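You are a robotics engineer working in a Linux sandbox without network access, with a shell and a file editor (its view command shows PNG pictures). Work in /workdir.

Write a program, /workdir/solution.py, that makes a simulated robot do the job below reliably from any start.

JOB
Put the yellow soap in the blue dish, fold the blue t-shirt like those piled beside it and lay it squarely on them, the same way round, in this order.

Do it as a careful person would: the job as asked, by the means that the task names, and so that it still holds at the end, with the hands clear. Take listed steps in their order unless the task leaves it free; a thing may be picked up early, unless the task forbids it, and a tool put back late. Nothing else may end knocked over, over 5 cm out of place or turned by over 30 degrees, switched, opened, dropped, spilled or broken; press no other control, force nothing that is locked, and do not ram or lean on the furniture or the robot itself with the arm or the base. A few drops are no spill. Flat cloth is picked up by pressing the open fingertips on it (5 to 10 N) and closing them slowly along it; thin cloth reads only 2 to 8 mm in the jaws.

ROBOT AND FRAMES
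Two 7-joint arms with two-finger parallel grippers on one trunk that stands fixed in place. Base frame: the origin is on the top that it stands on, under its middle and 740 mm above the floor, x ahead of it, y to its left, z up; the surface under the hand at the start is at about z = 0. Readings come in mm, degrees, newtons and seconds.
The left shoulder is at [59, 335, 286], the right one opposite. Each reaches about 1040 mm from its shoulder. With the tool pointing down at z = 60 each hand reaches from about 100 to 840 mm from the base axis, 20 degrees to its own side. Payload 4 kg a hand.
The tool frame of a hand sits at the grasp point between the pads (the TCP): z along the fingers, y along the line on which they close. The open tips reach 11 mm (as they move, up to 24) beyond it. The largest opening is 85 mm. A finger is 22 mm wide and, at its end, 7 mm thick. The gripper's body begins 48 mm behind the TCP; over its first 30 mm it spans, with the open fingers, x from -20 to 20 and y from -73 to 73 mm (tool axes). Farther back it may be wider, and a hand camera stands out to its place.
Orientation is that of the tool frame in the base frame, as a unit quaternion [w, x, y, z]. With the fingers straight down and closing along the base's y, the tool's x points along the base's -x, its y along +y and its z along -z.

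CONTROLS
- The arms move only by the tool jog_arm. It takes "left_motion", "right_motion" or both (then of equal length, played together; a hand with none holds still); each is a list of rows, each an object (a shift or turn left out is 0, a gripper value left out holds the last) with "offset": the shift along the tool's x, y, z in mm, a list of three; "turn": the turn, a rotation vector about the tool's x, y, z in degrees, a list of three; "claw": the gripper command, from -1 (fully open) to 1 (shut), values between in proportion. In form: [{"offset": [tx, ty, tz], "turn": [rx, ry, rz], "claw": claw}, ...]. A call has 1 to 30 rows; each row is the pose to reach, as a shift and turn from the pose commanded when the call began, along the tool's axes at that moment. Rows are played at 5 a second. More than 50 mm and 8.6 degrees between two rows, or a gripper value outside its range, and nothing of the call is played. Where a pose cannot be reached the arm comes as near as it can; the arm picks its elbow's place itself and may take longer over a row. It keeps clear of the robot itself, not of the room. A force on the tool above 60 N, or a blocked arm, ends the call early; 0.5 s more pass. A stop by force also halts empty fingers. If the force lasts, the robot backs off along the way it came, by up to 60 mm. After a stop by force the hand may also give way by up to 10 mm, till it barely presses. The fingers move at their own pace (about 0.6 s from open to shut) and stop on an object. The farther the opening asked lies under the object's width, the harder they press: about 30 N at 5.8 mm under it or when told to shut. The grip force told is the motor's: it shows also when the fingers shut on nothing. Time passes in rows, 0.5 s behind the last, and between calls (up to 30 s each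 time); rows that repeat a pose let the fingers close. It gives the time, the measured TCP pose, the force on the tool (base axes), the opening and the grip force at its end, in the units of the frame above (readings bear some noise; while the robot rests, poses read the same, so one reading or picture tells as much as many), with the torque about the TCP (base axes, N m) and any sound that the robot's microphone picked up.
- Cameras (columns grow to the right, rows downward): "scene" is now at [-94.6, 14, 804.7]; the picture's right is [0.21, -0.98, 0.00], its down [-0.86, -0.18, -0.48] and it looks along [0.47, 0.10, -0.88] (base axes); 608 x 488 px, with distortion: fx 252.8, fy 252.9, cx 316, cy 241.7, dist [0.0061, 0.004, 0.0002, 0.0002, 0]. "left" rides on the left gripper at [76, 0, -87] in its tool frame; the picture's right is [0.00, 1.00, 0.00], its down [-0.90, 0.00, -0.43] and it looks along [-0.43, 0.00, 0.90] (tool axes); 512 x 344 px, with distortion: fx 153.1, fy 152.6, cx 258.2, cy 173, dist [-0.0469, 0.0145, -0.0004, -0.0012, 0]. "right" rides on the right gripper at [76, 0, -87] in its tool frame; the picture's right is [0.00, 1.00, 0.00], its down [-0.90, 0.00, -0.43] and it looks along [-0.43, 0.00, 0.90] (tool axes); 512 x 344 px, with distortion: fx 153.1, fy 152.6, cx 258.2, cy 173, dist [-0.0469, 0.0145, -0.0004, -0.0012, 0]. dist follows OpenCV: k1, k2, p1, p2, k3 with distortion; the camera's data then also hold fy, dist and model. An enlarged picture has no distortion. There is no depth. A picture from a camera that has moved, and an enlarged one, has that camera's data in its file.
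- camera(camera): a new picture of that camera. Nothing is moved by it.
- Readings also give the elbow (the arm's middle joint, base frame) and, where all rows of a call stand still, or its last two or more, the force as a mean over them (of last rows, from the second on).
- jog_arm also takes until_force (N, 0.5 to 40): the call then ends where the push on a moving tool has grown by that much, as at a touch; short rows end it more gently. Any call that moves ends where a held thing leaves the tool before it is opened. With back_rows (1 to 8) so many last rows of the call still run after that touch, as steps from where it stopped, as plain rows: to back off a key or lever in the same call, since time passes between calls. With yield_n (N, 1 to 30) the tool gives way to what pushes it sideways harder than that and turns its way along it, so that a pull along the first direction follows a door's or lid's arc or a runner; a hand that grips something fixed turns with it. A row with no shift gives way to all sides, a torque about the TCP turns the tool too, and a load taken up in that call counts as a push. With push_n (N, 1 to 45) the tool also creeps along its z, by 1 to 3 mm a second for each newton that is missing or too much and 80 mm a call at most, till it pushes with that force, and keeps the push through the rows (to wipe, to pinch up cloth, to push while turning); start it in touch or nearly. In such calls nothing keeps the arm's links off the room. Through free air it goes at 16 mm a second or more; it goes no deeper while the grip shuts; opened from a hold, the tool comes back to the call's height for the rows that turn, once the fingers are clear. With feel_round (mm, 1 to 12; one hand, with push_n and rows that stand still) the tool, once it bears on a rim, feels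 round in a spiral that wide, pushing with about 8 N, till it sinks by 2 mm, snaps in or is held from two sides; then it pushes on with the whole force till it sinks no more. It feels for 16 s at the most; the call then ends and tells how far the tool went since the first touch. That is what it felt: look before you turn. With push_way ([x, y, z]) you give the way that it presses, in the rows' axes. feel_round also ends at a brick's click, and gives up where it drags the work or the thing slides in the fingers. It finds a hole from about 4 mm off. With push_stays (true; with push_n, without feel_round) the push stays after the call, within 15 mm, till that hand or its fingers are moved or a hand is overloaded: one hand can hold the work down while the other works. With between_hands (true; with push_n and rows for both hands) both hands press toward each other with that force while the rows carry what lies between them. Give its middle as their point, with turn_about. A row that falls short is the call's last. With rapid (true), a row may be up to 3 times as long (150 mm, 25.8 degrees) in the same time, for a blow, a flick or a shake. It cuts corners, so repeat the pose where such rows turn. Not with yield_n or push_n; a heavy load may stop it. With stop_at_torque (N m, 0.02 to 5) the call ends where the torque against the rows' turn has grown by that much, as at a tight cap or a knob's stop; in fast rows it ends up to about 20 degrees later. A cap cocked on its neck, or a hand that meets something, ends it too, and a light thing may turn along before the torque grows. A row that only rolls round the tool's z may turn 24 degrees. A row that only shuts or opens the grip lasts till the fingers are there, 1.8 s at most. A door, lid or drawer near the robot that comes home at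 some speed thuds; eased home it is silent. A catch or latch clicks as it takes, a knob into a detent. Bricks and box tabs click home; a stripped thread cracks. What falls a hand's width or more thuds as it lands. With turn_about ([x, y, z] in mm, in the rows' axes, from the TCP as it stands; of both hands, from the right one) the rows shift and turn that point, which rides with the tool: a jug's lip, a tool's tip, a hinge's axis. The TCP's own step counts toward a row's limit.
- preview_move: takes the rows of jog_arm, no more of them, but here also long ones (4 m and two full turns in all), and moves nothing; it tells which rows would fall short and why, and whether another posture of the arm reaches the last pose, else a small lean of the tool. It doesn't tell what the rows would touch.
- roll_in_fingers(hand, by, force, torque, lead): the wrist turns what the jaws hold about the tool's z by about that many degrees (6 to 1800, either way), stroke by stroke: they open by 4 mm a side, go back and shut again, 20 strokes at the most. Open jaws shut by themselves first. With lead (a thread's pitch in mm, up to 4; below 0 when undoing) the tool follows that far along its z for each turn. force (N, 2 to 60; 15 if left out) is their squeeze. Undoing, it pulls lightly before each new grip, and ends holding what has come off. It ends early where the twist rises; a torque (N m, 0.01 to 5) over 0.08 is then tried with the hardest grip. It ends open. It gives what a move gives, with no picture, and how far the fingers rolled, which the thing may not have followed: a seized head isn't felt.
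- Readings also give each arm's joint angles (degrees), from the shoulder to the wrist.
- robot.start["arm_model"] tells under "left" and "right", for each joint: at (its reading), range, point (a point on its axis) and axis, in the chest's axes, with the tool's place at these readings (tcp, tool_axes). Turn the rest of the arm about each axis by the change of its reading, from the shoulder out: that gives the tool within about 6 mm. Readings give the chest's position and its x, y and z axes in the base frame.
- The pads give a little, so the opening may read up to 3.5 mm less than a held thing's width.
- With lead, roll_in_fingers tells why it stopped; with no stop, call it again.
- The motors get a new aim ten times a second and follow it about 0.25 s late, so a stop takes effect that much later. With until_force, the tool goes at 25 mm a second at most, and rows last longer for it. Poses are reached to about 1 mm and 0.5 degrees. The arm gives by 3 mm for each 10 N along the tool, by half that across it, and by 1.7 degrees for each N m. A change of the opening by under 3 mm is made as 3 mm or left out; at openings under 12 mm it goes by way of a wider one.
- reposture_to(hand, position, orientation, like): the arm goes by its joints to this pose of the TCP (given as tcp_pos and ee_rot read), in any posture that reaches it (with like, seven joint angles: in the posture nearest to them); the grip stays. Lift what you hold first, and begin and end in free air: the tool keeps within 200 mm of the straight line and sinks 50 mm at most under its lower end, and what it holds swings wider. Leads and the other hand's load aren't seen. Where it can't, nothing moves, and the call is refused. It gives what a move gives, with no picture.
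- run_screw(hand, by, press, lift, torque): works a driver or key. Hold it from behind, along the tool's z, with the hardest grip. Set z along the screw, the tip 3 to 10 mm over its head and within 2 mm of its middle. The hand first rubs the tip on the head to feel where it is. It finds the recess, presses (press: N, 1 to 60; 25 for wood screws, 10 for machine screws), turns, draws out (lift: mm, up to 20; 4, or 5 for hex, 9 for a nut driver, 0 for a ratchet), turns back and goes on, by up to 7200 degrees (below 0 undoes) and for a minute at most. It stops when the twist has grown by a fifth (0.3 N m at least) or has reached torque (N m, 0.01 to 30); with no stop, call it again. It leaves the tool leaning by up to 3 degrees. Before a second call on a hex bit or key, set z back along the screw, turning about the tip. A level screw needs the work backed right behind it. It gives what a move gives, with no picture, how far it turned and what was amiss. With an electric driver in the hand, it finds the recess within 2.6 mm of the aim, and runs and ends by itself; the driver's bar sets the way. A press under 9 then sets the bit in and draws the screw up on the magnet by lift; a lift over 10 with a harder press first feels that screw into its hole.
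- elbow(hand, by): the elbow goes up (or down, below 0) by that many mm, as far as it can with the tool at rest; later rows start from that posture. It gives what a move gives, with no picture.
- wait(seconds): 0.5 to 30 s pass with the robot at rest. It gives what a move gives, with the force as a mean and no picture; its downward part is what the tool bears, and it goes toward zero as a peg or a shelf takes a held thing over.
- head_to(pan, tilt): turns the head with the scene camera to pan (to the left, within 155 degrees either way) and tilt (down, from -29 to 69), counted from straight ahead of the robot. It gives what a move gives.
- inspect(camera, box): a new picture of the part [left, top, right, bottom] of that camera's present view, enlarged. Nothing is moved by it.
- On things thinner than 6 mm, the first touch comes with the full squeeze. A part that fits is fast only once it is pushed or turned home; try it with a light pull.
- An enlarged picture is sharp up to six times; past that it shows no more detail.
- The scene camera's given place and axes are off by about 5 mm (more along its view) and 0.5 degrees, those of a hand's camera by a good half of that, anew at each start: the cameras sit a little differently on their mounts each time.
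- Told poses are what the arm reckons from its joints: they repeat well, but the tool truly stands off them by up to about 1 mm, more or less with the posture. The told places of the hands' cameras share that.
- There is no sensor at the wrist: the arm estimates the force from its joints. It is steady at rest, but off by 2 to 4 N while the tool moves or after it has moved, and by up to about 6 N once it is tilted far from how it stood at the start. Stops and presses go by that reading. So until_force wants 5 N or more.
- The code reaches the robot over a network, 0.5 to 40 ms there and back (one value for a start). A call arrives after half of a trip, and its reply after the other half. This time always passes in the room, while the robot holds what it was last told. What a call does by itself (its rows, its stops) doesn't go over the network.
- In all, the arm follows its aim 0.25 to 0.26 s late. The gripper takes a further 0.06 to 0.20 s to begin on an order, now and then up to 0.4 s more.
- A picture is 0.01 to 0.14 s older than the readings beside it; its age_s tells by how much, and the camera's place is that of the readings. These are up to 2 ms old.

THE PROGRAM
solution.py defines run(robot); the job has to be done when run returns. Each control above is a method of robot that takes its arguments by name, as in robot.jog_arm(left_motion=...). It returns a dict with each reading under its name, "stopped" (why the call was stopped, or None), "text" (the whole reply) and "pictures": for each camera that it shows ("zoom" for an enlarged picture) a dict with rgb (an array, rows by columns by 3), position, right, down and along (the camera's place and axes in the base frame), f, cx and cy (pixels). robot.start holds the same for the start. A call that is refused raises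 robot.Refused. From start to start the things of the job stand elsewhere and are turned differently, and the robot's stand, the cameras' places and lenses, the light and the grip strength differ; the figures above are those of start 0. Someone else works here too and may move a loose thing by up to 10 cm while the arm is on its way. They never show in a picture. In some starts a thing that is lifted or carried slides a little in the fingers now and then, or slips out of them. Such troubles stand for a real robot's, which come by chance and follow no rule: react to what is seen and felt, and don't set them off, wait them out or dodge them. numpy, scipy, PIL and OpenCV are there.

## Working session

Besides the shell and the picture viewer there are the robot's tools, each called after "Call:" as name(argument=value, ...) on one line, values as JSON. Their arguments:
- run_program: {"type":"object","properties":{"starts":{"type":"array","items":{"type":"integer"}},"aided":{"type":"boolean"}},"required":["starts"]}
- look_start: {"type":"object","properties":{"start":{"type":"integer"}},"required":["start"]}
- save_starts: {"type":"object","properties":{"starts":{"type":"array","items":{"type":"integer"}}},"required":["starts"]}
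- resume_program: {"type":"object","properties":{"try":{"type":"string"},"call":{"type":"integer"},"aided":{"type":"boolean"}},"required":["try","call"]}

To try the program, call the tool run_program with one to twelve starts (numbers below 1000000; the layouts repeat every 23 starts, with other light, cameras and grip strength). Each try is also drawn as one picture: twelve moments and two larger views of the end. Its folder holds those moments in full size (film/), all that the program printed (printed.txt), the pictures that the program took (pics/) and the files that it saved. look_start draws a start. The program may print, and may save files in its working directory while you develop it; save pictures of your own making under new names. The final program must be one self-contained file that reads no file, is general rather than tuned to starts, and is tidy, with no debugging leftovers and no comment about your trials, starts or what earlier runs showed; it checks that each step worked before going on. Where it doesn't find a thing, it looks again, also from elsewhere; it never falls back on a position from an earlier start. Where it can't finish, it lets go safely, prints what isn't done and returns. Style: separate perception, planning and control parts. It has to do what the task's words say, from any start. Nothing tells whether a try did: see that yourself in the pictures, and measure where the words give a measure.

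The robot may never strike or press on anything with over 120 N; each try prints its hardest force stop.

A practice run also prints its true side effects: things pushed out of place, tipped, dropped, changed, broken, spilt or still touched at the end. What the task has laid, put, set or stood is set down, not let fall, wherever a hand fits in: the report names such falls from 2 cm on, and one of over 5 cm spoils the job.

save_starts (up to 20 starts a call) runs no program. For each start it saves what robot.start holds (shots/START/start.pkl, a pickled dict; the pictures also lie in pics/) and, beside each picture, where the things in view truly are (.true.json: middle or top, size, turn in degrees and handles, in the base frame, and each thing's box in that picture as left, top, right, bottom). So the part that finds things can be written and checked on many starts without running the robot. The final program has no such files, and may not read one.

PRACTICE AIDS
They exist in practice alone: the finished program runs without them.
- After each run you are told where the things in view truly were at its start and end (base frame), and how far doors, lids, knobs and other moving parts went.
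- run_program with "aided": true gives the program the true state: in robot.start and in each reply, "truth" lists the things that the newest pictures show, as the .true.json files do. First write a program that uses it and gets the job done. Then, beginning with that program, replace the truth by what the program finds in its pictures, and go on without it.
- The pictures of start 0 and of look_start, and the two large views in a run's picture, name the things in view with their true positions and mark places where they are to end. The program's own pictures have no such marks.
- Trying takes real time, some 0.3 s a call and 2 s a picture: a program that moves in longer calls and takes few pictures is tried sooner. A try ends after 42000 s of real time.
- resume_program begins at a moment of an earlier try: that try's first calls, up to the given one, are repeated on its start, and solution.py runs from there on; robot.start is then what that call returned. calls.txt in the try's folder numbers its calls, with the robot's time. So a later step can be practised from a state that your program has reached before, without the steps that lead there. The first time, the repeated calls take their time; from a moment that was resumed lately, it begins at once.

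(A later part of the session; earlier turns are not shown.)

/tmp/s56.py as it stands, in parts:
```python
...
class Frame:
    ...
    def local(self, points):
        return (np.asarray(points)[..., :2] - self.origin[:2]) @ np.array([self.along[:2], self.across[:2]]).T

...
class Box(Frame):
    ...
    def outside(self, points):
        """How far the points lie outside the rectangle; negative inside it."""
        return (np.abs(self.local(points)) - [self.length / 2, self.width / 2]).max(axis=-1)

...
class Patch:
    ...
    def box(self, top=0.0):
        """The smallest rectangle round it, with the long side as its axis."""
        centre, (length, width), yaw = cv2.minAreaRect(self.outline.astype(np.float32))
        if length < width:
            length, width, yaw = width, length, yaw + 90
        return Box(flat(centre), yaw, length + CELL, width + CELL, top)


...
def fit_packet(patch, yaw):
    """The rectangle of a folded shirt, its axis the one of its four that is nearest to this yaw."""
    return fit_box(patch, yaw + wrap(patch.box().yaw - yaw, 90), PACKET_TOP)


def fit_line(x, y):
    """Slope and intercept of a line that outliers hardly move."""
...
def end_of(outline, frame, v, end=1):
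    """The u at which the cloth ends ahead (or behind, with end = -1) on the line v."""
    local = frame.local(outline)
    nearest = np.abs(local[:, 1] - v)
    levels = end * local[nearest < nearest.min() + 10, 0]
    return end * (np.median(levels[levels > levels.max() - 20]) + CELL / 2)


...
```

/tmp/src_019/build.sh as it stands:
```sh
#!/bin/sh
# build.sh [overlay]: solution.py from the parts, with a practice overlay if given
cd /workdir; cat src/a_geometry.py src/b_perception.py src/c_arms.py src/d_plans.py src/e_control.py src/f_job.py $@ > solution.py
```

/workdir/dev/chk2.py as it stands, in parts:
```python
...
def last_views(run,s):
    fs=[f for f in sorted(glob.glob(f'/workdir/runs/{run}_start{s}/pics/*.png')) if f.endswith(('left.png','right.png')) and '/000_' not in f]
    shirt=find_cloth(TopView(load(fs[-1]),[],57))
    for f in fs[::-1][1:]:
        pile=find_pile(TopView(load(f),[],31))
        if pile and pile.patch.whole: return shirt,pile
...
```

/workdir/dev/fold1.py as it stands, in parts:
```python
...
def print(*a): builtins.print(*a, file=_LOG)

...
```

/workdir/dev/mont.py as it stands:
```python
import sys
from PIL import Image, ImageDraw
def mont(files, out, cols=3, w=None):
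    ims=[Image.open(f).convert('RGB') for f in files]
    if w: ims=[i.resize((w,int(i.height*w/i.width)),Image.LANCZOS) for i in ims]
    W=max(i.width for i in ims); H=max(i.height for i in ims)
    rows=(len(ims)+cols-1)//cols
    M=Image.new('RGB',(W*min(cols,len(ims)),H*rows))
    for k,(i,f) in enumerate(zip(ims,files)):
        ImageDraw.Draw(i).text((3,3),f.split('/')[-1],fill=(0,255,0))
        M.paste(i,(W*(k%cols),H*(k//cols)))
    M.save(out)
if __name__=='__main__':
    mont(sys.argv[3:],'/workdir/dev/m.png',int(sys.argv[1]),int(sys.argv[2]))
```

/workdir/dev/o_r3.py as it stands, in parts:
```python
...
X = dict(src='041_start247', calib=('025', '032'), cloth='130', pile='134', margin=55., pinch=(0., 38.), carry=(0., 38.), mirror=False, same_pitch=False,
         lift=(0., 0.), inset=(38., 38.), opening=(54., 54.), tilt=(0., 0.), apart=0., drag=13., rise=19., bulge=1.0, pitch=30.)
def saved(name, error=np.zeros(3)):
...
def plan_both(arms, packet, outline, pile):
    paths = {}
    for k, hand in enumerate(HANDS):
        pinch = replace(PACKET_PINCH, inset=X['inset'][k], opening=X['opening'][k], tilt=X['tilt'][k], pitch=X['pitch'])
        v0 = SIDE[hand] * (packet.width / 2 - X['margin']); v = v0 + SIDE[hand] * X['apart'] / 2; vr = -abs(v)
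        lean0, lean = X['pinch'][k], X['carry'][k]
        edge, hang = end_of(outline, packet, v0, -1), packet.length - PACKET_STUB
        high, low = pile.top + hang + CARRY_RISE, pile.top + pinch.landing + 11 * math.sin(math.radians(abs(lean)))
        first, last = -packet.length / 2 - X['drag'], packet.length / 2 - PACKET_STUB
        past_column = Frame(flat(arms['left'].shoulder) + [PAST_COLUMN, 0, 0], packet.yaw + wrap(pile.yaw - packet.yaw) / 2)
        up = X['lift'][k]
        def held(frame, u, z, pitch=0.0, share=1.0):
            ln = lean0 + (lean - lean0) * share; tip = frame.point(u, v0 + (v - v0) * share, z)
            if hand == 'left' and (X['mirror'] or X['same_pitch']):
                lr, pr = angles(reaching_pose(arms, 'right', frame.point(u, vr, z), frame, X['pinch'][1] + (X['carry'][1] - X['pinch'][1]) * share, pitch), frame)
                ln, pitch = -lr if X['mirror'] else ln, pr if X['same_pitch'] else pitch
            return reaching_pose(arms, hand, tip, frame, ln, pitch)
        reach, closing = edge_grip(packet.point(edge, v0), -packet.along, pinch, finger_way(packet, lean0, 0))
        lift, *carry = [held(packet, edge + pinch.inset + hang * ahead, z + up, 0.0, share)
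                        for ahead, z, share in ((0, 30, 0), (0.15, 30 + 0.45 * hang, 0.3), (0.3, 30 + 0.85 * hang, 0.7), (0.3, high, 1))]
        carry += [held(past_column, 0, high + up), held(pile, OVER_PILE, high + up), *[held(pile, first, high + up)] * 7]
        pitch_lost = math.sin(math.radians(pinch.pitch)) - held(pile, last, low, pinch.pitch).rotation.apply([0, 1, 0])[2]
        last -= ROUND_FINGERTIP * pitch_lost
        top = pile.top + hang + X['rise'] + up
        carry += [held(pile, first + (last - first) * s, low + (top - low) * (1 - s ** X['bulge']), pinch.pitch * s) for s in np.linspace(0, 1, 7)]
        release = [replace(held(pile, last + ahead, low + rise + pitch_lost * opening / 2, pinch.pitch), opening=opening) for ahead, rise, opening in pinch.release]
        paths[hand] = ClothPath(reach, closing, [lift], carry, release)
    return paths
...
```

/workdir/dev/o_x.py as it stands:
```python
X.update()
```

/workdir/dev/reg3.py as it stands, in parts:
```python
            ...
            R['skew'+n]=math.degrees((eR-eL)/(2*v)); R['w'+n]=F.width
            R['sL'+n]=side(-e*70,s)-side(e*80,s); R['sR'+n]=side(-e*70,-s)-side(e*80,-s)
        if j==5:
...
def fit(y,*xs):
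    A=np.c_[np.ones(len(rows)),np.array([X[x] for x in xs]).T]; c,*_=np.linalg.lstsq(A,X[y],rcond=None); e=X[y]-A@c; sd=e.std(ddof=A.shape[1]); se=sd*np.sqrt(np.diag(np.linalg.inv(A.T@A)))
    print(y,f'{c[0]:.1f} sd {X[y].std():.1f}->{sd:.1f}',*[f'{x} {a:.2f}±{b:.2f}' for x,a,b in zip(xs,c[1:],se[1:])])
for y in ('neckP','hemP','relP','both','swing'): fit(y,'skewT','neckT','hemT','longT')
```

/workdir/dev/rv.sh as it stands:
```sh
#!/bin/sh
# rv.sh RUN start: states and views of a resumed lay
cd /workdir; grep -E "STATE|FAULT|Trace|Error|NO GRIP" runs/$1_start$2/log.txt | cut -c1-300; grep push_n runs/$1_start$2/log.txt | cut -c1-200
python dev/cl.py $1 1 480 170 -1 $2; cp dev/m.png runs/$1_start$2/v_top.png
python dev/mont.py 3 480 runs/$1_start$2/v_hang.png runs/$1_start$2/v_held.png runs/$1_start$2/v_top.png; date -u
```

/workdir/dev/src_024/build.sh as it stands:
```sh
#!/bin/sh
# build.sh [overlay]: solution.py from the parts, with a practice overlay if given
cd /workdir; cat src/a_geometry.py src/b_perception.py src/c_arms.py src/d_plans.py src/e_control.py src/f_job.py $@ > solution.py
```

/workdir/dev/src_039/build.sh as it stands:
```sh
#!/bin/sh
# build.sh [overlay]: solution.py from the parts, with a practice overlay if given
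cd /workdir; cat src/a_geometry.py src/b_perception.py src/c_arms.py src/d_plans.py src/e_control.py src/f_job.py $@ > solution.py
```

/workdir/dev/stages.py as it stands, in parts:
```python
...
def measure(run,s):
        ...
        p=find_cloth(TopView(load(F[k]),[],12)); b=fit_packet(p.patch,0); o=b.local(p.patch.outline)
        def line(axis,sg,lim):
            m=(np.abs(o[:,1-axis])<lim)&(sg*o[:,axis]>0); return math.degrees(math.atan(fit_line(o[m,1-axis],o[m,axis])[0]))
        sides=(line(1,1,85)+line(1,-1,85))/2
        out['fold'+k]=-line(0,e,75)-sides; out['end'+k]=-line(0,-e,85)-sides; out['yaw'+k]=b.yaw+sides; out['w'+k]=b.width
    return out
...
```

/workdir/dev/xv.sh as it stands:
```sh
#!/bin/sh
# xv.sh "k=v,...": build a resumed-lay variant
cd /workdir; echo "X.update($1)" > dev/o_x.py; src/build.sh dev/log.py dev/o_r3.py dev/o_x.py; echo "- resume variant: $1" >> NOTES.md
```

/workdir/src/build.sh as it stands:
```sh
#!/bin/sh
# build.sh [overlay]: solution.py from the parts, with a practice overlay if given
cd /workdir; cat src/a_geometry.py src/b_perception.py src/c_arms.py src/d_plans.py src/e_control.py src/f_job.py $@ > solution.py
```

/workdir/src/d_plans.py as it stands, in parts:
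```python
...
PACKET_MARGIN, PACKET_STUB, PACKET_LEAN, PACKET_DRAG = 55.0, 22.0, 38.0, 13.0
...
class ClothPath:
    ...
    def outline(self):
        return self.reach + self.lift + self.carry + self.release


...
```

View /workdir/dev/m.png

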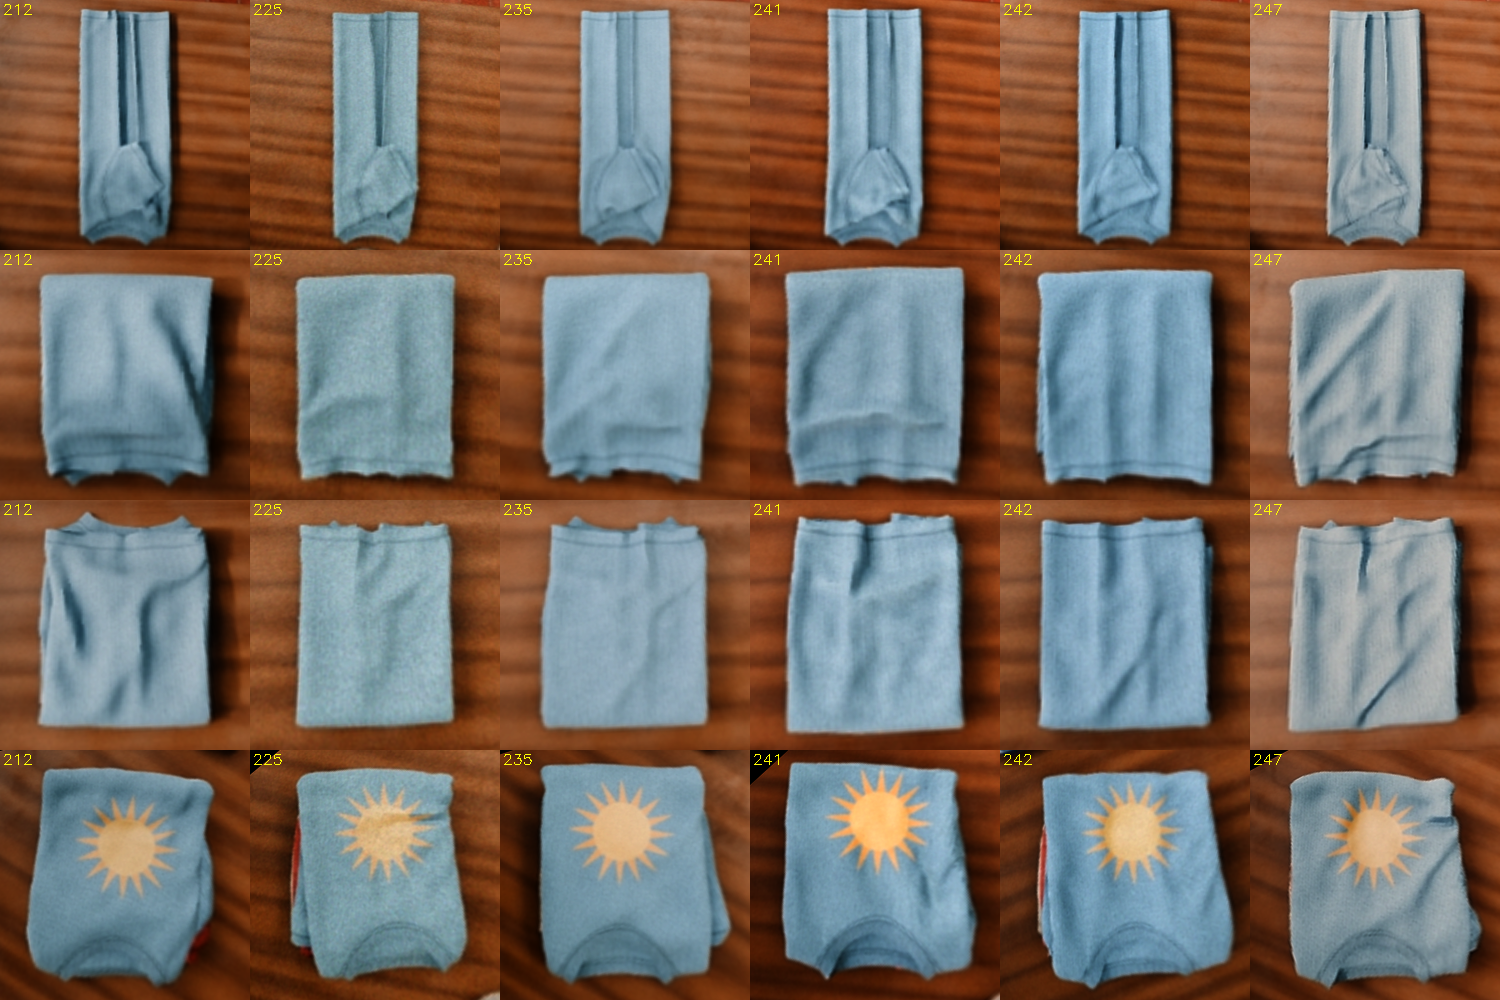

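```bash
cd /workdir; cat > dev/reg4.py <<'E'
"""reg4.py RUNS (unaided): table measures against the final outline"""
import sys; sys.path.insert(0,'/workdir/dev')
from stages import *
rows=[]
for run in sys.argv[1:]:
    for d in sorted(glob.glob(f'/workdir/runs/{run}_start*')):
        s=d.split('start')[-1]
        try: R=dict(run=int(run),s=int(s),**measure(run,s))
        except Exception as e: print(d,e); continue
        shirt,pile=last_views(run,s); b=fit_packet(shirt.patch,pile.box.yaw); o=pile.box.local(shirt.patch.outline)
        def side(u,sg):
            m=(np.abs(o[:,0]-u)<14)&(sg*o[:,1]>0); return np.percentile(sg*o[m,1],80)
        R.update(fR=side(-70,-1)-side(90,-1),fL=side(-70,1)-side(90,1),stick=b.outside(shirt.patch.outline[b.local(shirt.patch.outline)[:,0]>-b.length/2]).max(),yawP=pile.box.yaw); R['swingP']=(R['fL']-R['fR'])/2; rows.append(R)
K=list(rows[0]); print(*[f'{k:>6}' for k in K])
for r in sorted(rows,key=lambda r:r['foldT']): print(*[f'{r[k]:6.1f}' for k in K])
X={k:np.array([r[k] for r in rows]) for k in K}; print(*[f'{X[k].mean():6.1f}' for k in K]); print(*[f'{X[k].std():6.1f}' for k in K])
for y in ('fR','fL','swingP','stick','foldH','foldT','wS'): print(y,*[f'{k}:{c:.2f}' for k,v in X.items() if k!=y and abs(c:=np.corrcoef(X[y],v)[0,1])>0.25])
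for y in ('fR','swingP'): print(y,np.polyfit(X['foldT'],X[y],1))
E
python dev/reg4.py 030 031 039 041
```

```text
   run      s  swing   yawS     wS  foldH   endH   yawH     wH  foldT   endT   yawT     wT     fR     fL  stick   yawP swingP
  39.0  232.0   -0.5    4.6  184.3   -1.6    0.6    6.1  192.5   -1.5    1.5   -3.5  187.1   10.2   18.4    9.1  -14.4    4.1
  30.0  201.0   -0.4    3.6  192.8   -0.8   -1.0    4.6  195.2    0.2    0.5   -4.1  192.2   -0.6   13.0    6.3   22.2    6.8
  30.0  204.0    0.1    4.1  196.3    1.1   -1.9    3.4  198.4    0.2   -0.6   -3.5  193.6    9.5   14.7    8.8   -1.2    2.6
  31.0  212.0   -2.3    3.3  196.2   -1.0    0.4    1.0  196.1    0.7    0.5   -3.2  195.8  -12.7   16.8   12.5   30.9   14.7
  30.0  210.0   -1.4    2.6  200.8   -0.9    1.0    2.6  203.5    0.9    2.8   -4.7  199.4   20.4    9.9    8.3  -22.3   -5.2
  39.0  224.0    0.7    3.4  194.4    1.4    1.9    4.4  196.6    0.9    2.3   -3.8  194.8    6.7   11.8    6.7   22.4    2.5
  30.0  211.0   -1.7    3.2  204.2    0.5    0.1    2.5  208.9    1.1    1.8   -4.9  206.4   13.7   21.4   11.4   -8.7    3.9
  41.0  239.0    1.3    3.0  178.9    0.4   -0.2    5.3  183.9    1.1    2.7   -4.8  180.5    8.4   11.8    7.8   -3.6    1.7
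  30.0  207.0    0.7    4.4  190.2    1.7    0.5    6.2  195.1    1.2    0.7   -3.5  191.7    9.1    7.0    5.2    2.7   -1.1
  31.0  217.0   -0.5    2.9  193.7    0.6   -2.5    2.1  196.9    1.2   -1.2   -4.1  193.0    6.3    3.7    4.1   -0.1   -1.3
  39.0  226.0    0.3    3.8  199.5    0.2   -0.2    4.3  201.0    1.3   -0.1   -3.1  194.5    8.4    8.5    4.3   14.2    0.0
  31.0  222.0   -0.1    2.5  196.3    1.4    2.6    4.0  197.0    1.3    3.5   -3.9  194.9    7.8   13.2    5.0  -21.2    2.7
  41.0  238.0   -0.5    2.5  207.2   -0.2   -0.4    2.8  207.9    1.4   -1.2   -5.7  205.8   12.3    6.6    8.0   12.6   -2.8
  31.0  220.0    1.2    2.5  193.1    0.5    0.4    5.0  193.4    1.6    2.1   -3.5  191.9    7.9    2.1    5.5  -31.6   -2.9
  39.0  233.0    0.5    4.2  196.5    0.3   -0.6    5.1  200.7    1.7    0.7   -3.8  194.9   13.8    4.5    8.5  -22.6   -4.6
  41.0  245.0   -2.9    3.7  198.7    1.8    1.0    0.4  200.6    1.8    2.0   -4.9  198.1   12.5    3.8    6.3  -21.2   -4.4
  39.0  229.0    0.3    2.4  190.9    0.7   -0.4    4.1  192.3    2.0    0.7   -4.8  189.1    0.4   15.1    3.9   -4.1    7.4
  30.0  208.0   -0.3    2.7  201.3    1.2   -0.2    1.2  200.5    2.0    1.4   -4.4  196.8    6.9    7.3    5.7    7.6    0.2
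  41.0  241.0    0.5    3.7  202.8    2.2    1.7    3.1  206.5    2.1    2.6   -4.8  202.9   18.6    1.9   10.1    3.0   -8.4
  39.0  228.0   -0.7    4.9  198.3    1.1    2.9    5.0  197.8    2.1    3.6   -4.9  194.9   17.4   -6.6    6.0   -9.6  -12.0
  41.0  243.0   -0.9    2.5  192.5    0.2   -0.5    1.7  196.5    2.1    1.3   -4.8  193.2   10.7    8.9    7.3  -31.5   -0.9
  30.0  203.0    0.0    3.3  196.4    1.1    0.8    3.1  195.9    2.2    2.7   -4.8  193.3    8.7    9.2    6.6   14.4    0.3
  31.0  214.0   -0.3    4.0  190.5    1.7    1.2    4.4  194.8    2.3    2.3   -5.7  187.3    6.5    8.6    5.2   -7.4    1.0
  39.0  230.0   -0.5    1.8  195.5    1.0   -1.6    0.4  200.0    2.3   -1.0   -4.2  196.9    6.9   12.8    4.7    3.0    3.0
  30.0  206.0    0.7    3.3  198.3    0.4   -1.4    5.0  202.9    2.3    1.6   -4.3  197.3   12.3    4.7    8.3   -3.9   -3.8
  41.0  244.0   -0.0    1.9  201.9    1.2   -3.0    1.1  203.8    2.4   -0.2   -5.2  200.5   13.4    5.2    5.1   13.7   -4.1
  39.0  225.0   -0.6    5.1  178.9    1.7   -0.3    4.6  181.9    2.4    1.1   -3.3  177.9   16.3    7.3   15.0   10.2   -4.5
  31.0  223.0    0.0    5.1  206.1    0.5    2.7    4.6  210.7    2.4    3.8   -5.9  208.4    7.9   14.3    6.2   -6.8    3.2
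  41.0  237.0   -3.0    3.9  199.5   -0.1   -0.4    2.2  200.8    2.5    0.9   -6.6  195.8    5.1    6.7    3.8   -7.0    0.8
  31.0  216.0    0.1    2.6  184.1    1.4   -2.8    3.8  190.9    2.5   -1.3   -4.5  188.2    0.1   13.1    5.7   -4.0    6.5
  39.0  234.0   -0.5    2.3  190.5    1.3   -0.1    1.8  193.1    2.6    1.2   -4.3  191.9   13.2    0.2    5.7   -9.2   -6.5
  41.0  236.0    0.0    3.0  195.5    1.1   -0.5    1.8  196.6    2.9    1.3   -5.5  189.1   -1.4    9.7    3.6  -15.6    5.5
  41.0  240.0   -1.9    2.5  208.9    1.5    4.3    1.3  207.9    2.9    4.2   -5.2  202.4   14.6   -0.6    5.0   -0.2   -7.6
  31.0  219.0   -2.1    5.4  196.3    0.6    0.7    3.7  200.5    2.9    1.4   -4.1  197.2   18.5   -0.2    5.6  -23.3   -9.3
  31.0  213.0   -0.5    2.3  191.2    2.8    1.2    2.8  196.9    3.1    2.4   -4.3  195.4    5.6    6.7    3.2  -16.3    0.6
  41.0  246.0   -0.2    4.3  189.6    2.4   -0.1    2.6  188.1    3.1    2.6   -4.1  187.4   16.5    5.2    6.9   -6.6   -5.7
  41.0  242.0    1.7    3.2  201.2    1.6    1.2    4.4  204.0    3.2    3.4   -5.2  197.6   26.6    3.4   13.7  -23.8  -11.6
  31.0  218.0   -0.6    3.7  190.7   -0.2   -1.2    3.3  190.7    3.2    0.9   -4.6  187.6    1.4   -1.0    4.8    3.8   -1.2
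  30.0  209.0   -0.1    3.6  196.5    1.3    3.8    3.2  196.7    3.3    4.0   -5.3  193.6    3.8    0.5    3.5  -14.4   -1.7
  30.0  200.0    1.6    3.0  195.8    2.1    2.3    4.7  196.4    3.3    4.0   -5.6  193.1   17.6   -5.7    4.5   -6.4  -11.6
  39.0  235.0   -1.2    2.5  191.2    2.7    0.8    4.0  191.7    3.4    1.9   -5.3  189.0   29.0    1.3   14.5   30.3  -13.9
  39.0  231.0   -1.2    3.1  205.0    2.4   -0.3    3.2  205.0    3.4    1.2   -6.0  198.7   15.5    5.4    7.0    7.1   -5.0
  31.0  215.0   -1.8    2.8  191.2    2.7    0.9    1.1  194.7    3.4    1.6   -5.3  189.3   14.6    1.4    5.6   13.1   -6.6
  30.0  205.0    2.0    2.8  204.1    3.5    0.9    4.4  206.5    3.9    2.7   -6.4  204.3   14.2   -2.4   10.2  -10.2   -8.3
  30.0  202.0   -0.0    3.4  189.2    1.7   -1.4    4.1  190.7    3.9    0.3   -3.9  186.1    7.7    9.4   11.3   10.2    0.8
  39.0  227.0   -1.0    2.3  199.0    2.9    4.3    0.9  201.3    4.6    5.7   -5.8  194.3   20.3   -3.4    7.7   -2.0  -11.9
  31.0  221.0    0.3    2.7  189.9    4.5    0.7    2.0  189.7    5.5    1.5   -5.3  185.2    7.1    4.0    3.9   13.7   -1.6
  41.0  247.0   -0.5    2.2  201.0    6.0    5.6   -0.2  199.9    6.0    5.9   -5.8  196.4   32.3    0.5   15.1   22.3  -15.9
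  35.2  223.5   -0.3    3.3  195.6    1.3    0.5    3.2  197.8    2.3    1.7   -4.7  194.1   10.9    6.5    7.2   -1.9   -2.2
   4.8   13.9    1.1    0.9    6.6    1.4    1.8    1.6    6.2    1.3    1.6    0.9    6.2    7.9    6.2    3.1   15.3    6.1
fR run:0.34 s:0.36 wS:0.25 foldH:0.48 endH:0.41 foldT:0.38 endT:0.48 yawT:-0.30 fL:-0.50 stick:0.49 swingP:-0.90
fL foldH:-0.47 endH:-0.38 foldT:-0.61 endT:-0.41 yawT:0.37 fR:-0.50 swingP:0.83
swingP run:-0.28 s:-0.30 wS:-0.26 foldH:-0.55 endH:-0.46 foldT:-0.55 endT:-0.52 yawT:0.38 fR:-0.90 fL:0.83 stick:-0.27
stick fR:0.49 yawP:0.27 swingP:-0.27
foldH yawS:-0.27 endH:0.43 yawH:-0.30 foldT:0.81 endT:0.44 yawT:-0.41 fR:0.48 fL:-0.47 swingP:-0.55
foldT yawS:-0.28 foldH:0.81 endH:0.35 yawH:-0.38 endT:0.41 yawT:-0.57 fR:0.38 fL:-0.61 swingP:-0.55
wS endH:0.31 yawH:-0.33 wH:0.94 yawT:-0.44 wT:0.92 fR:0.25 swingP:-0.26
fR [2.28906956 5.58409914]
swingP [-2.57901055  3.75762602]
```

```bash
cd /workdir
python - <<'E'
import re
s=open('/workdir/dev/o_r3.py').read()
s=s.replace("lift=(0., 0.),","lift=(0., 0.), short=(0., 0.),")
s=s.replace("edge, hang = end_of(outline, packet, v0, -1), packet.length - PACKET_STUB","edge, hang = end_of(outline, packet, v0, -1), packet.length - PACKET_STUB - X['short'][k]")
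s=s.replace("first, last = -packet.length / 2 - X['drag'], packet.length / 2 - PACKET_STUB","first, last = -packet.length / 2 - X['drag'], hang - packet.length / 2")
open('/workdir/dev/o_r3.py','w').write(s)
s=open('/workdir/dev/reg3.py').read()
s=s.replace("            R['sL'+n]","""            def line(axis,sg,lim):
                m=(np.abs(o[:,1-axis])<lim)&(sg*o[:,axis]>0); return math.degrees(math.atan(fit_line(o[m,1-axis],o[m,axis])[0]))
            sides=(line(1,1,85)+line(1,-1,85))/2; R['fold'+n]=-line(0,e,75)-sides; R['end'+n]=-line(0,-e,85)-sides
            R['sL'+n]""").replace("fit(y,'skewT','neckT','hemT','longT')","fit(y,'foldT','endT','neckS','hemS')")
open('/workdir/dev/reg3.py','w').write(s)
E
python dev/reg3.py 022 023 027 029 040 | tail -5; dev/xv.sh "short=(-4.5,4.5)"
```

```text
neckP 8.5 sd 11.9->9.0 foldT 0.40±1.15 endT -2.12±0.81 neckS 1.13±0.20 hemS 0.21±0.44
hemP -4.0 sd 8.8->9.0 foldT -0.34±1.15 endT -0.02±0.81 neckS -0.16±0.20 hemS 0.37±0.44
relP -12.6 sd 14.1->11.1 foldT -0.74±1.42 endT 2.10±0.99 neckS -1.29±0.25 hemS 0.16±0.54
both 2.3 sd 7.7->7.1 foldT 0.03±0.91 endT -1.07±0.63 neckS 0.48±0.16 hemS 0.29±0.35
swing 4.4 sd 5.5->5.0 foldT -0.52±0.63 endT -0.69±0.44 neckS 0.34±0.11 hemS 0.05±0.24
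```

Call:
resume_program(try="041_start247", call=104, aided=true)

```text
start 247: the program ran to its end; ended at 351 s after 20 calls; force stops 0; side effects: none; picture: runs/043_start247/film.png
truly, at the start (base frame, mm): yellow soap middle [522.0, 422.0, 15.0], turned 103.0 degrees; stain soap dish top [495.0, 570.0, 4.0], turned 90.0 degrees; blue t-shirt middle [301.0, 69.0, 2.0], its own corners (two of the hem, then the upper outer ends) [[547.0, 270.0, 2.0], [573.0, -94.0, 3.0], [194.0, -213.0, 3.0], [155.0, 334.0, 3.0]], the middle of its top edge [78.0, 54.0, 2.0], 100% lying open; blue dish middle [495.0, 570.0, 11.0], turned 90.0 degrees; folded red t-shirt middle [246.0, 552.0, 31.0], turned 113.0 degrees; folded white t-shirt middle [244.0, 558.0, 10.0], turned 111.0 degrees
truly, at the end (base frame, mm): yellow soap middle [496.0, 568.0, 19.0], turned 180.0 degrees; stain soap dish top [495.0, 570.0, 4.0], turned 90.0 degrees; blue t-shirt middle [256.0, 553.0, 56.0], its own corners (two of the hem, then the upper outer ends) [[190.0, 431.0, 46.0], [161.0, 549.0, 47.0], [246.0, 497.0, 64.0], [200.0, 573.0, 52.0]], the middle of its top edge [129.0, 513.0, 41.0], 29% lying open; folded red t-shirt middle [246.0, 552.0, 31.0], turned 113.0 degrees; folded white t-shirt middle [244.0, 558.0, 10.0], turned 111.0 degrees; blue dish middle [495.0, 570.0, 11.0], turned 90.0 degrees
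```

```bash
cd /workdir; dev/rv.sh 043 247
```

```text
STATE table tips [-110, 44, 7] [-105, -40, 15] w 54.5 54.5 neck [106, 1, 2] own [124, -23, 2] [108, 30, 5] [0, -52, 10] [13, 60, 10] top 38.0
STATE hang tips [-133, 43, 308] [-133, -43, 300] w 7.9 7.2 neck [-152, 5, 80] own [-131, -79, 86] [-121, 22, 100] [-156, -55, 191] [-127, 46, 155] top 329.0
STATE held tips [101, 44, 60] [81, -43, 68] w 7.9 7.2 neck [-123, 6, 41] own [-98, -93, 47] [-79, 27, 47] [-19, -51, 67] [-35, 35, 52] top 83.0
FAULT None
STATE end neck [-123, 6, 41] own [-98, -93, 46] [-80, 28, 47] [-21, -53, 64] [-35, 35, 52] top 80.0
7 jog t=314.3 real=222 L[349, 148, 31] F[-1, 0, 8] w=8.4 g=14.8 R[348, 54, 32] F[-2, -1, 8] w=7.7 g=11.8 E285 push_n 
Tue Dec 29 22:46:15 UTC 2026
```

View /workdir/dev/m.png

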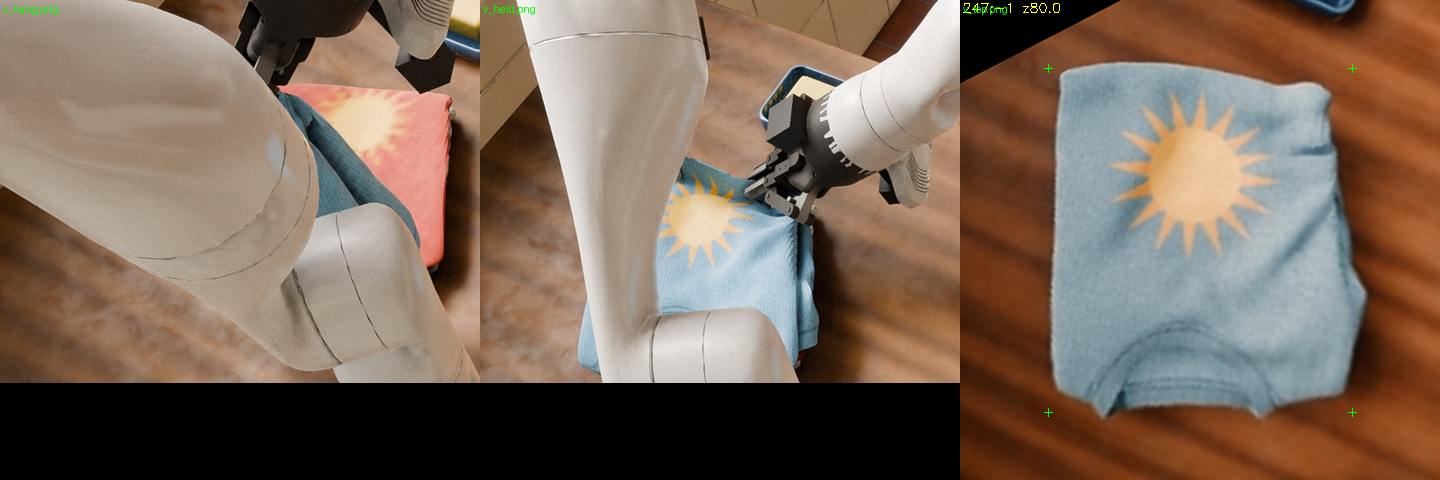

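```bash
cd /workdir; dev/xv.sh "margin=36,pinch=(0,0),carry=(0,28),lift=(0,3)"
```

```text
(no output)
```

Call:
resume_program(try="041_start247", call=104, aided=true)

```text
start 247: the program ran to its end; ended at 350 s after 20 calls; force stops 0; side effects: none; picture: runs/044_start247/film.png
truly, at the start (base frame, mm): yellow soap middle [522.0, 422.0, 15.0], turned 103.0 degrees; stain soap dish top [495.0, 570.0, 4.0], turned 90.0 degrees; blue t-shirt middle [301.0, 69.0, 2.0], its own corners (two of the hem, then the upper outer ends) [[547.0, 270.0, 2.0], [573.0, -94.0, 3.0], [194.0, -213.0, 3.0], [155.0, 334.0, 3.0]], the middle of its top edge [78.0, 54.0, 2.0], 100% lying open; blue dish middle [495.0, 570.0, 11.0], turned 90.0 degrees; folded red t-shirt middle [246.0, 552.0, 31.0], turned 113.0 degrees; folded white t-shirt middle [244.0, 558.0, 10.0], turned 111.0 degrees
truly, at the end (base frame, mm): yellow soap middle [496.0, 568.0, 19.0], turned 180.0 degrees; stain soap dish top [495.0, 570.0, 4.0], turned 90.0 degrees; blue t-shirt middle [255.0, 556.0, 58.0], its own corners (two of the hem, then the upper outer ends) [[189.0, 488.0, 55.0], [149.0, 555.0, 49.0], [217.0, 500.0, 73.0], [204.0, 583.0, 62.0]], the middle of its top edge [138.0, 501.0, 41.0], 27% lying open; folded red t-shirt middle [246.0, 552.0, 31.0], turned 113.0 degrees; folded white t-shirt middle [244.0, 558.0, 10.0], turned 111.0 degrees; blue dish middle [495.0, 570.0, 11.0], turned 90.0 degrees
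```

```bash
cd /workdir; dev/rv.sh 044 247
```

```text
STATE table tips [-112, 63, 7] [-103, -61, 8] w 54.0 54.5 neck [106, 1, 2] own [124, -23, 2] [108, 30, 5] [0, -52, 10] [13, 60, 10] top 31.0
STATE hang tips [-131, 62, 303] [-132, -63, 306] w 6.0 7.2 neck [-135, -11, 92] own [-120, -32, 96] [-144, 36, 92] [-143, -50, 179] [-136, 52, 177] top 334.0
STATE held tips [96, 61, 59] [82, -61, 66] w 6.0 7.2 neck [-118, -7, 41] own [-76, -40, 56] [-88, 37, 50] [-45, -40, 73] [-26, 43, 61] top 95.0
FAULT None
STATE end neck [-120, -8, 41] own [-77, -39, 55] [-89, 38, 49] [-47, -39, 73] [-27, 43, 62] top 83.0
7 jog t=312.9 real=244 L[350, 166, 31] F[-2, 0, 8] w=6.5 g=23.6 R[349, 44, 32] F[-2, 0, 8] w=7.7 g=21.9 E290 push_n 
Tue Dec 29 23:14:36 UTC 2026
```

View /workdir/dev/m.png

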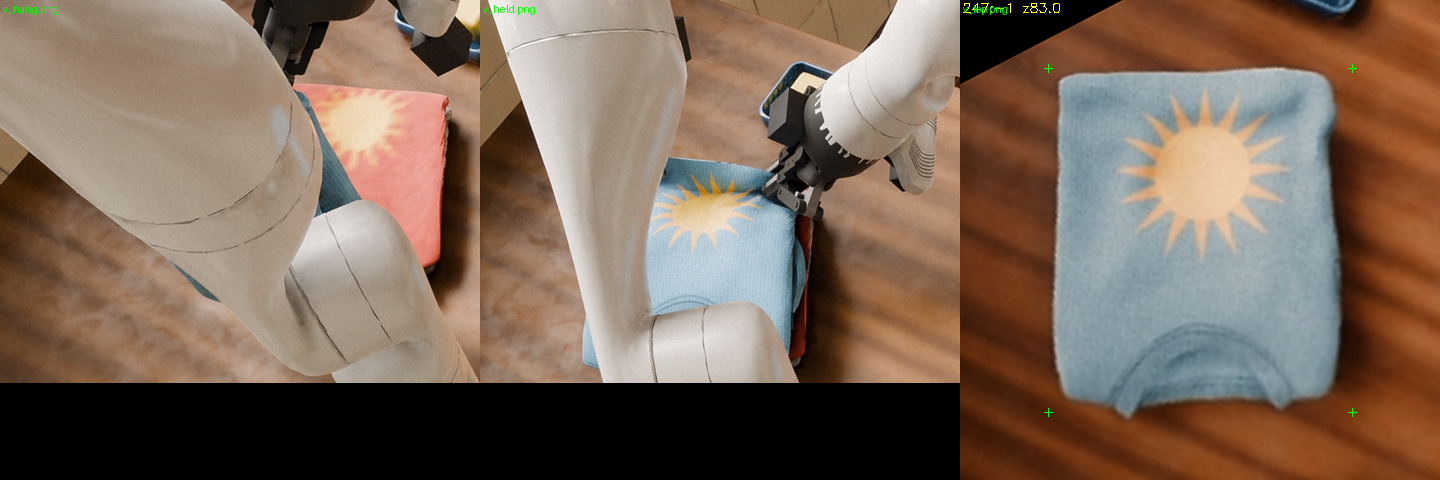

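```bash
cd /workdir; ls src dev | head -150; cat src/build.sh; wc -l src/*.py; cat dev/o_r3.py
```

```text
dev:
asym.py
back.py
bias.py
chk.py
chk2.py
cl.py
cmp.py
collect.py
corn.py
crease.py
e1.py
e2.py
e3.py
e4.py
e5.py
ed.py
extra.py
fake.py
fake2.py
fake3.py
feas.py
feas2.py
fin.py
final_030.png
final_031.png
final_039.png
final_041.png
flare.py
fold0.py
fold1.py
grips.sh
hemv.py
kin.py
land.py
last.sh
layroom.py
layroom2.py
leans.py
lib0.py
log.py
m.png
m1.png
mont.py
notch.py
o_air.py
o_plain.py
o_r1.py
o_r2.py
o_r3.py
o_soap.py
o_t1.py
o_v1.py
o_v10.py
o_v11.py
o_v2.py
o_v3.py
o_v4.py
o_v5.py
o_v6.py
o_v7.py
o_v8.py
o_v9.py
o_x.py
ortho.py
own.py
pall.py
pk.py
pl.py
prof.py
pshow.py
ptest.py
reg.py
reg2.py
reg3.py
reg4.py
res.py
room.py
rooms.py
rv.sh
scenes0.png
scenes1.png
sf.py
shape.py
shear.py
shear2.py
sidesv.py
skew.py
slv.py
soapf.py
sol_e5.py
solution_024.py
solution_030.py
solution_031.py
solution_039.py
solution_041.py
sq.py
src_024
src_027
src_030
src_031
src_039
st.py
st2.py
stages.py
stats.py
strips.py
swd.py
swt.py
swt2.py
swv.py
sym.py
t1.py
tfeas.py
top.py
upk.py
views.py
vm.py
wing.py
wing2.py
wsrc.py
wvar.py
xroom.py
xv.sh
yawe.py

src:
a_geometry.py
b_perception.py
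build.sh
c_arms.py
d_plans.py
e_control.py
f_job.py
#!/bin/sh
# build.sh [overlay]: solution.py from the parts, with a practice overlay if given
cd /workdir; cat src/a_geometry.py src/b_perception.py src/c_arms.py src/d_plans.py src/e_control.py src/f_job.py $@ > solution.py
  136 src/a_geometry.py
  319 src/b_perception.py
  193 src/c_arms.py
  177 src/d_plans.py
  201 src/e_control.py
  247 src/f_job.py
 1273 total
import json
X = dict(src='041_start247', calib=('025', '032'), cloth='130', pile='134', margin=55., pinch=(0., 38.), carry=(0., 38.), mirror=False, same_pitch=False,
         lift=(0., 0.), short=(0., 0.), inset=(38., 38.), opening=(54., 54.), tilt=(0., 0.), apart=0., drag=13., rise=19., bulge=1.0, pitch=30.)
def saved(name, error=np.zeros(3)):
    S = f"/workdir/runs/{X['src']}/pics/"
    p = json.load(open(S + name + '_left.json')); p['rgb'] = cv2.imread(S + name + '_left.png')[:, :, ::-1].copy()
    y = np.array(p['right']); x = -0.9 * np.array(p['down']) - 0.43 * np.array(p['along']); x = unit(x); R = np.array([x, y, np.cross(x, y)]).T
    p['position'] = np.array(p['position']) - R @ error; return p, R
def restore(job, top=41.0):
    (a, _), (b, R) = map(saved, X['calib'])
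    e = R.T @ ((find_pile(TopView(b, [], top - 10)).box.origin - find_pile(TopView(a, [], top - 10)).box.origin) / 2)
    job.rig.camera_errors['left'] = e
    job.cloth = find_cloth(TopView(saved(X['cloth'], e)[0], [], 12)); pile = find_pile(TopView(saved(X['pile'], e)[0], [], top - 10))
    job.pile = replace(pile.box, top=top); packet = fit_packet(job.cloth.patch, 0)
    log('RESTORED', np.round(e, 1), job.pile, packet); return pile, packet
def zoom_at(rig, name, point, half=60, cam='scene'):
    p = json.load(open(f"/workdir/runs/{X['src']}/pics/000_scene.json")); d = point - np.array(p['position'])
    c = p['cx'] + p['f'] * (d @ p['right']) / (d @ p['along']); r = p['cy'] + p['f'] * (d @ p['down']) / (d @ p['along'])
    p = rig.robot.inspect(camera=cam, box=[max(int(c - half), 0), max(int(r - half), 0), int(c + half), int(r + half)])['pictures']['zoom']; cv2.imwrite(f'v_{name}.png', p['rgb'][:, :, ::-1])
def state(job, name, F=None, half=55, down=90):
    rig = job.rig; T = tips(rig); F = F or job.pile
    if 'Fake' in type(rig.robot.r).__name__: return
    zoom_at(rig, name, (T['left'] + T['right']) / 2 - down * UP, half)
    t = TRUTH.get('blue t-shirt'); L = lambda q: rr([*F.local(np.array(q)), q[2]])
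    if t and 'neck' in t: log('STATE', name, 'tips', *[L(T[h]) for h in HANDS], 'w', *[rig.opening(h) for h in HANDS], 'neck', L(t['neck']), 'own', *map(L, t['own_corners']), 'top', t['top_z'])
def angles(pose, frame):
    w = pose.rotation.apply(UP); return math.degrees(math.asin(w @ frame.across)), math.degrees(math.atan2(-w @ frame.along, -w[2]))
def plan_both(arms, packet, outline, pile):
    paths = {}
    for k, hand in enumerate(HANDS):
        pinch = replace(PACKET_PINCH, inset=X['inset'][k], opening=X['opening'][k], tilt=X['tilt'][k], pitch=X['pitch'])
        v0 = SIDE[hand] * (packet.width / 2 - X['margin']); v = v0 + SIDE[hand] * X['apart'] / 2; vr = -abs(v)
        lean0, lean = X['pinch'][k], X['carry'][k]
        edge, hang = end_of(outline, packet, v0, -1), packet.length - PACKET_STUB - X['short'][k]
        high, low = pile.top + hang + CARRY_RISE, pile.top + pinch.landing + 11 * math.sin(math.radians(abs(lean)))
        first, last = -packet.length / 2 - X['drag'], hang - packet.length / 2
        past_column = Frame(flat(arms['left'].shoulder) + [PAST_COLUMN, 0, 0], packet.yaw + wrap(pile.yaw - packet.yaw) / 2)
        up = X['lift'][k]
        def held(frame, u, z, pitch=0.0, share=1.0):
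            ln = lean0 + (lean - lean0) * share; tip = frame.point(u, v0 + (v - v0) * share, z)
            if hand == 'left' and (X['mirror'] or X['same_pitch']):
                lr, pr = angles(reaching_pose(arms, 'right', frame.point(u, vr, z), frame, X['pinch'][1] + (X['carry'][1] - X['pinch'][1]) * share, pitch), frame)
                ln, pitch = -lr if X['mirror'] else ln, pr if X['same_pitch'] else pitch
            return reaching_pose(arms, hand, tip, frame, ln, pitch)
        reach, closing = edge_grip(packet.point(edge, v0), -packet.along, pinch, finger_way(packet, lean0, 0))
        lift, *carry = [held(packet, edge + pinch.inset + hang * ahead, z + up, 0.0, share)
                        for ahead, z, share in ((0, 30, 0), (0.15, 30 + 0.45 * hang, 0.3), (0.3, 30 + 0.85 * hang, 0.7), (0.3, high, 1))]
        carry += [held(past_column, 0, high + up), held(pile, OVER_PILE, high + up), *[held(pile, first, high + up)] * 7]
        pitch_lost = math.sin(math.radians(pinch.pitch)) - held(pile, last, low, pinch.pitch).rotation.apply([0, 1, 0])[2]
        last -= ROUND_FINGERTIP * pitch_lost
        top = pile.top + hang + X['rise'] + up
        carry += [held(pile, first + (last - first) * s, low + (top - low) * (1 - s ** X['bulge']), pinch.pitch * s) for s in np.linspace(0, 1, 7)]
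        release = [replace(held(pile, last + ahead, low + rise + pitch_lost * opening / 2, pinch.pitch), opening=opening) for ahead, rise, opening in pinch.release]
        paths[hand] = ClothPath(reach, closing, [lift], carry, release)
    return paths
def experiment(job, pile, packet):
    rig = job.rig; log('VARIANT', X)
    paths = plan_both(rig.arms, packet, job.cloth.patch.outline, job.pile)
    rig.reach_cloth(paths); state(job, 'table', packet, 45, -10)
    if not rig.take_cloth(paths): return log('NO GRIP')
    stage = rig.stage(paths, 'carry')
    rig.carry({h: p[:-9] for h, p in stage.items()}); state(job, 'hang')
    rig.carry({h: p[-8:] for h, p in stage.items()}); state(job, 'held', down=0)
    rig.move(rig.stage(paths, 'release'), 25.0)
    job.locate_cloth(job.pile.top + 16, 330, job.pile.origin, facing=None); log('FAULT', find_fault(job.cloth, pile))
    t = TRUTH.get('blue t-shirt'); L = lambda q: rr([*job.pile.local(np.array(q)), q[2]])
    if t: log('STATE end neck', L(t['neck']), 'own', *map(L, t['own_corners']), 'top', t['top_z'])
def run(robot):
    try:
        job = Job(Spy(robot)); experiment(job, *restore(job))
    except Exception: log(traceback.format_exc())
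```

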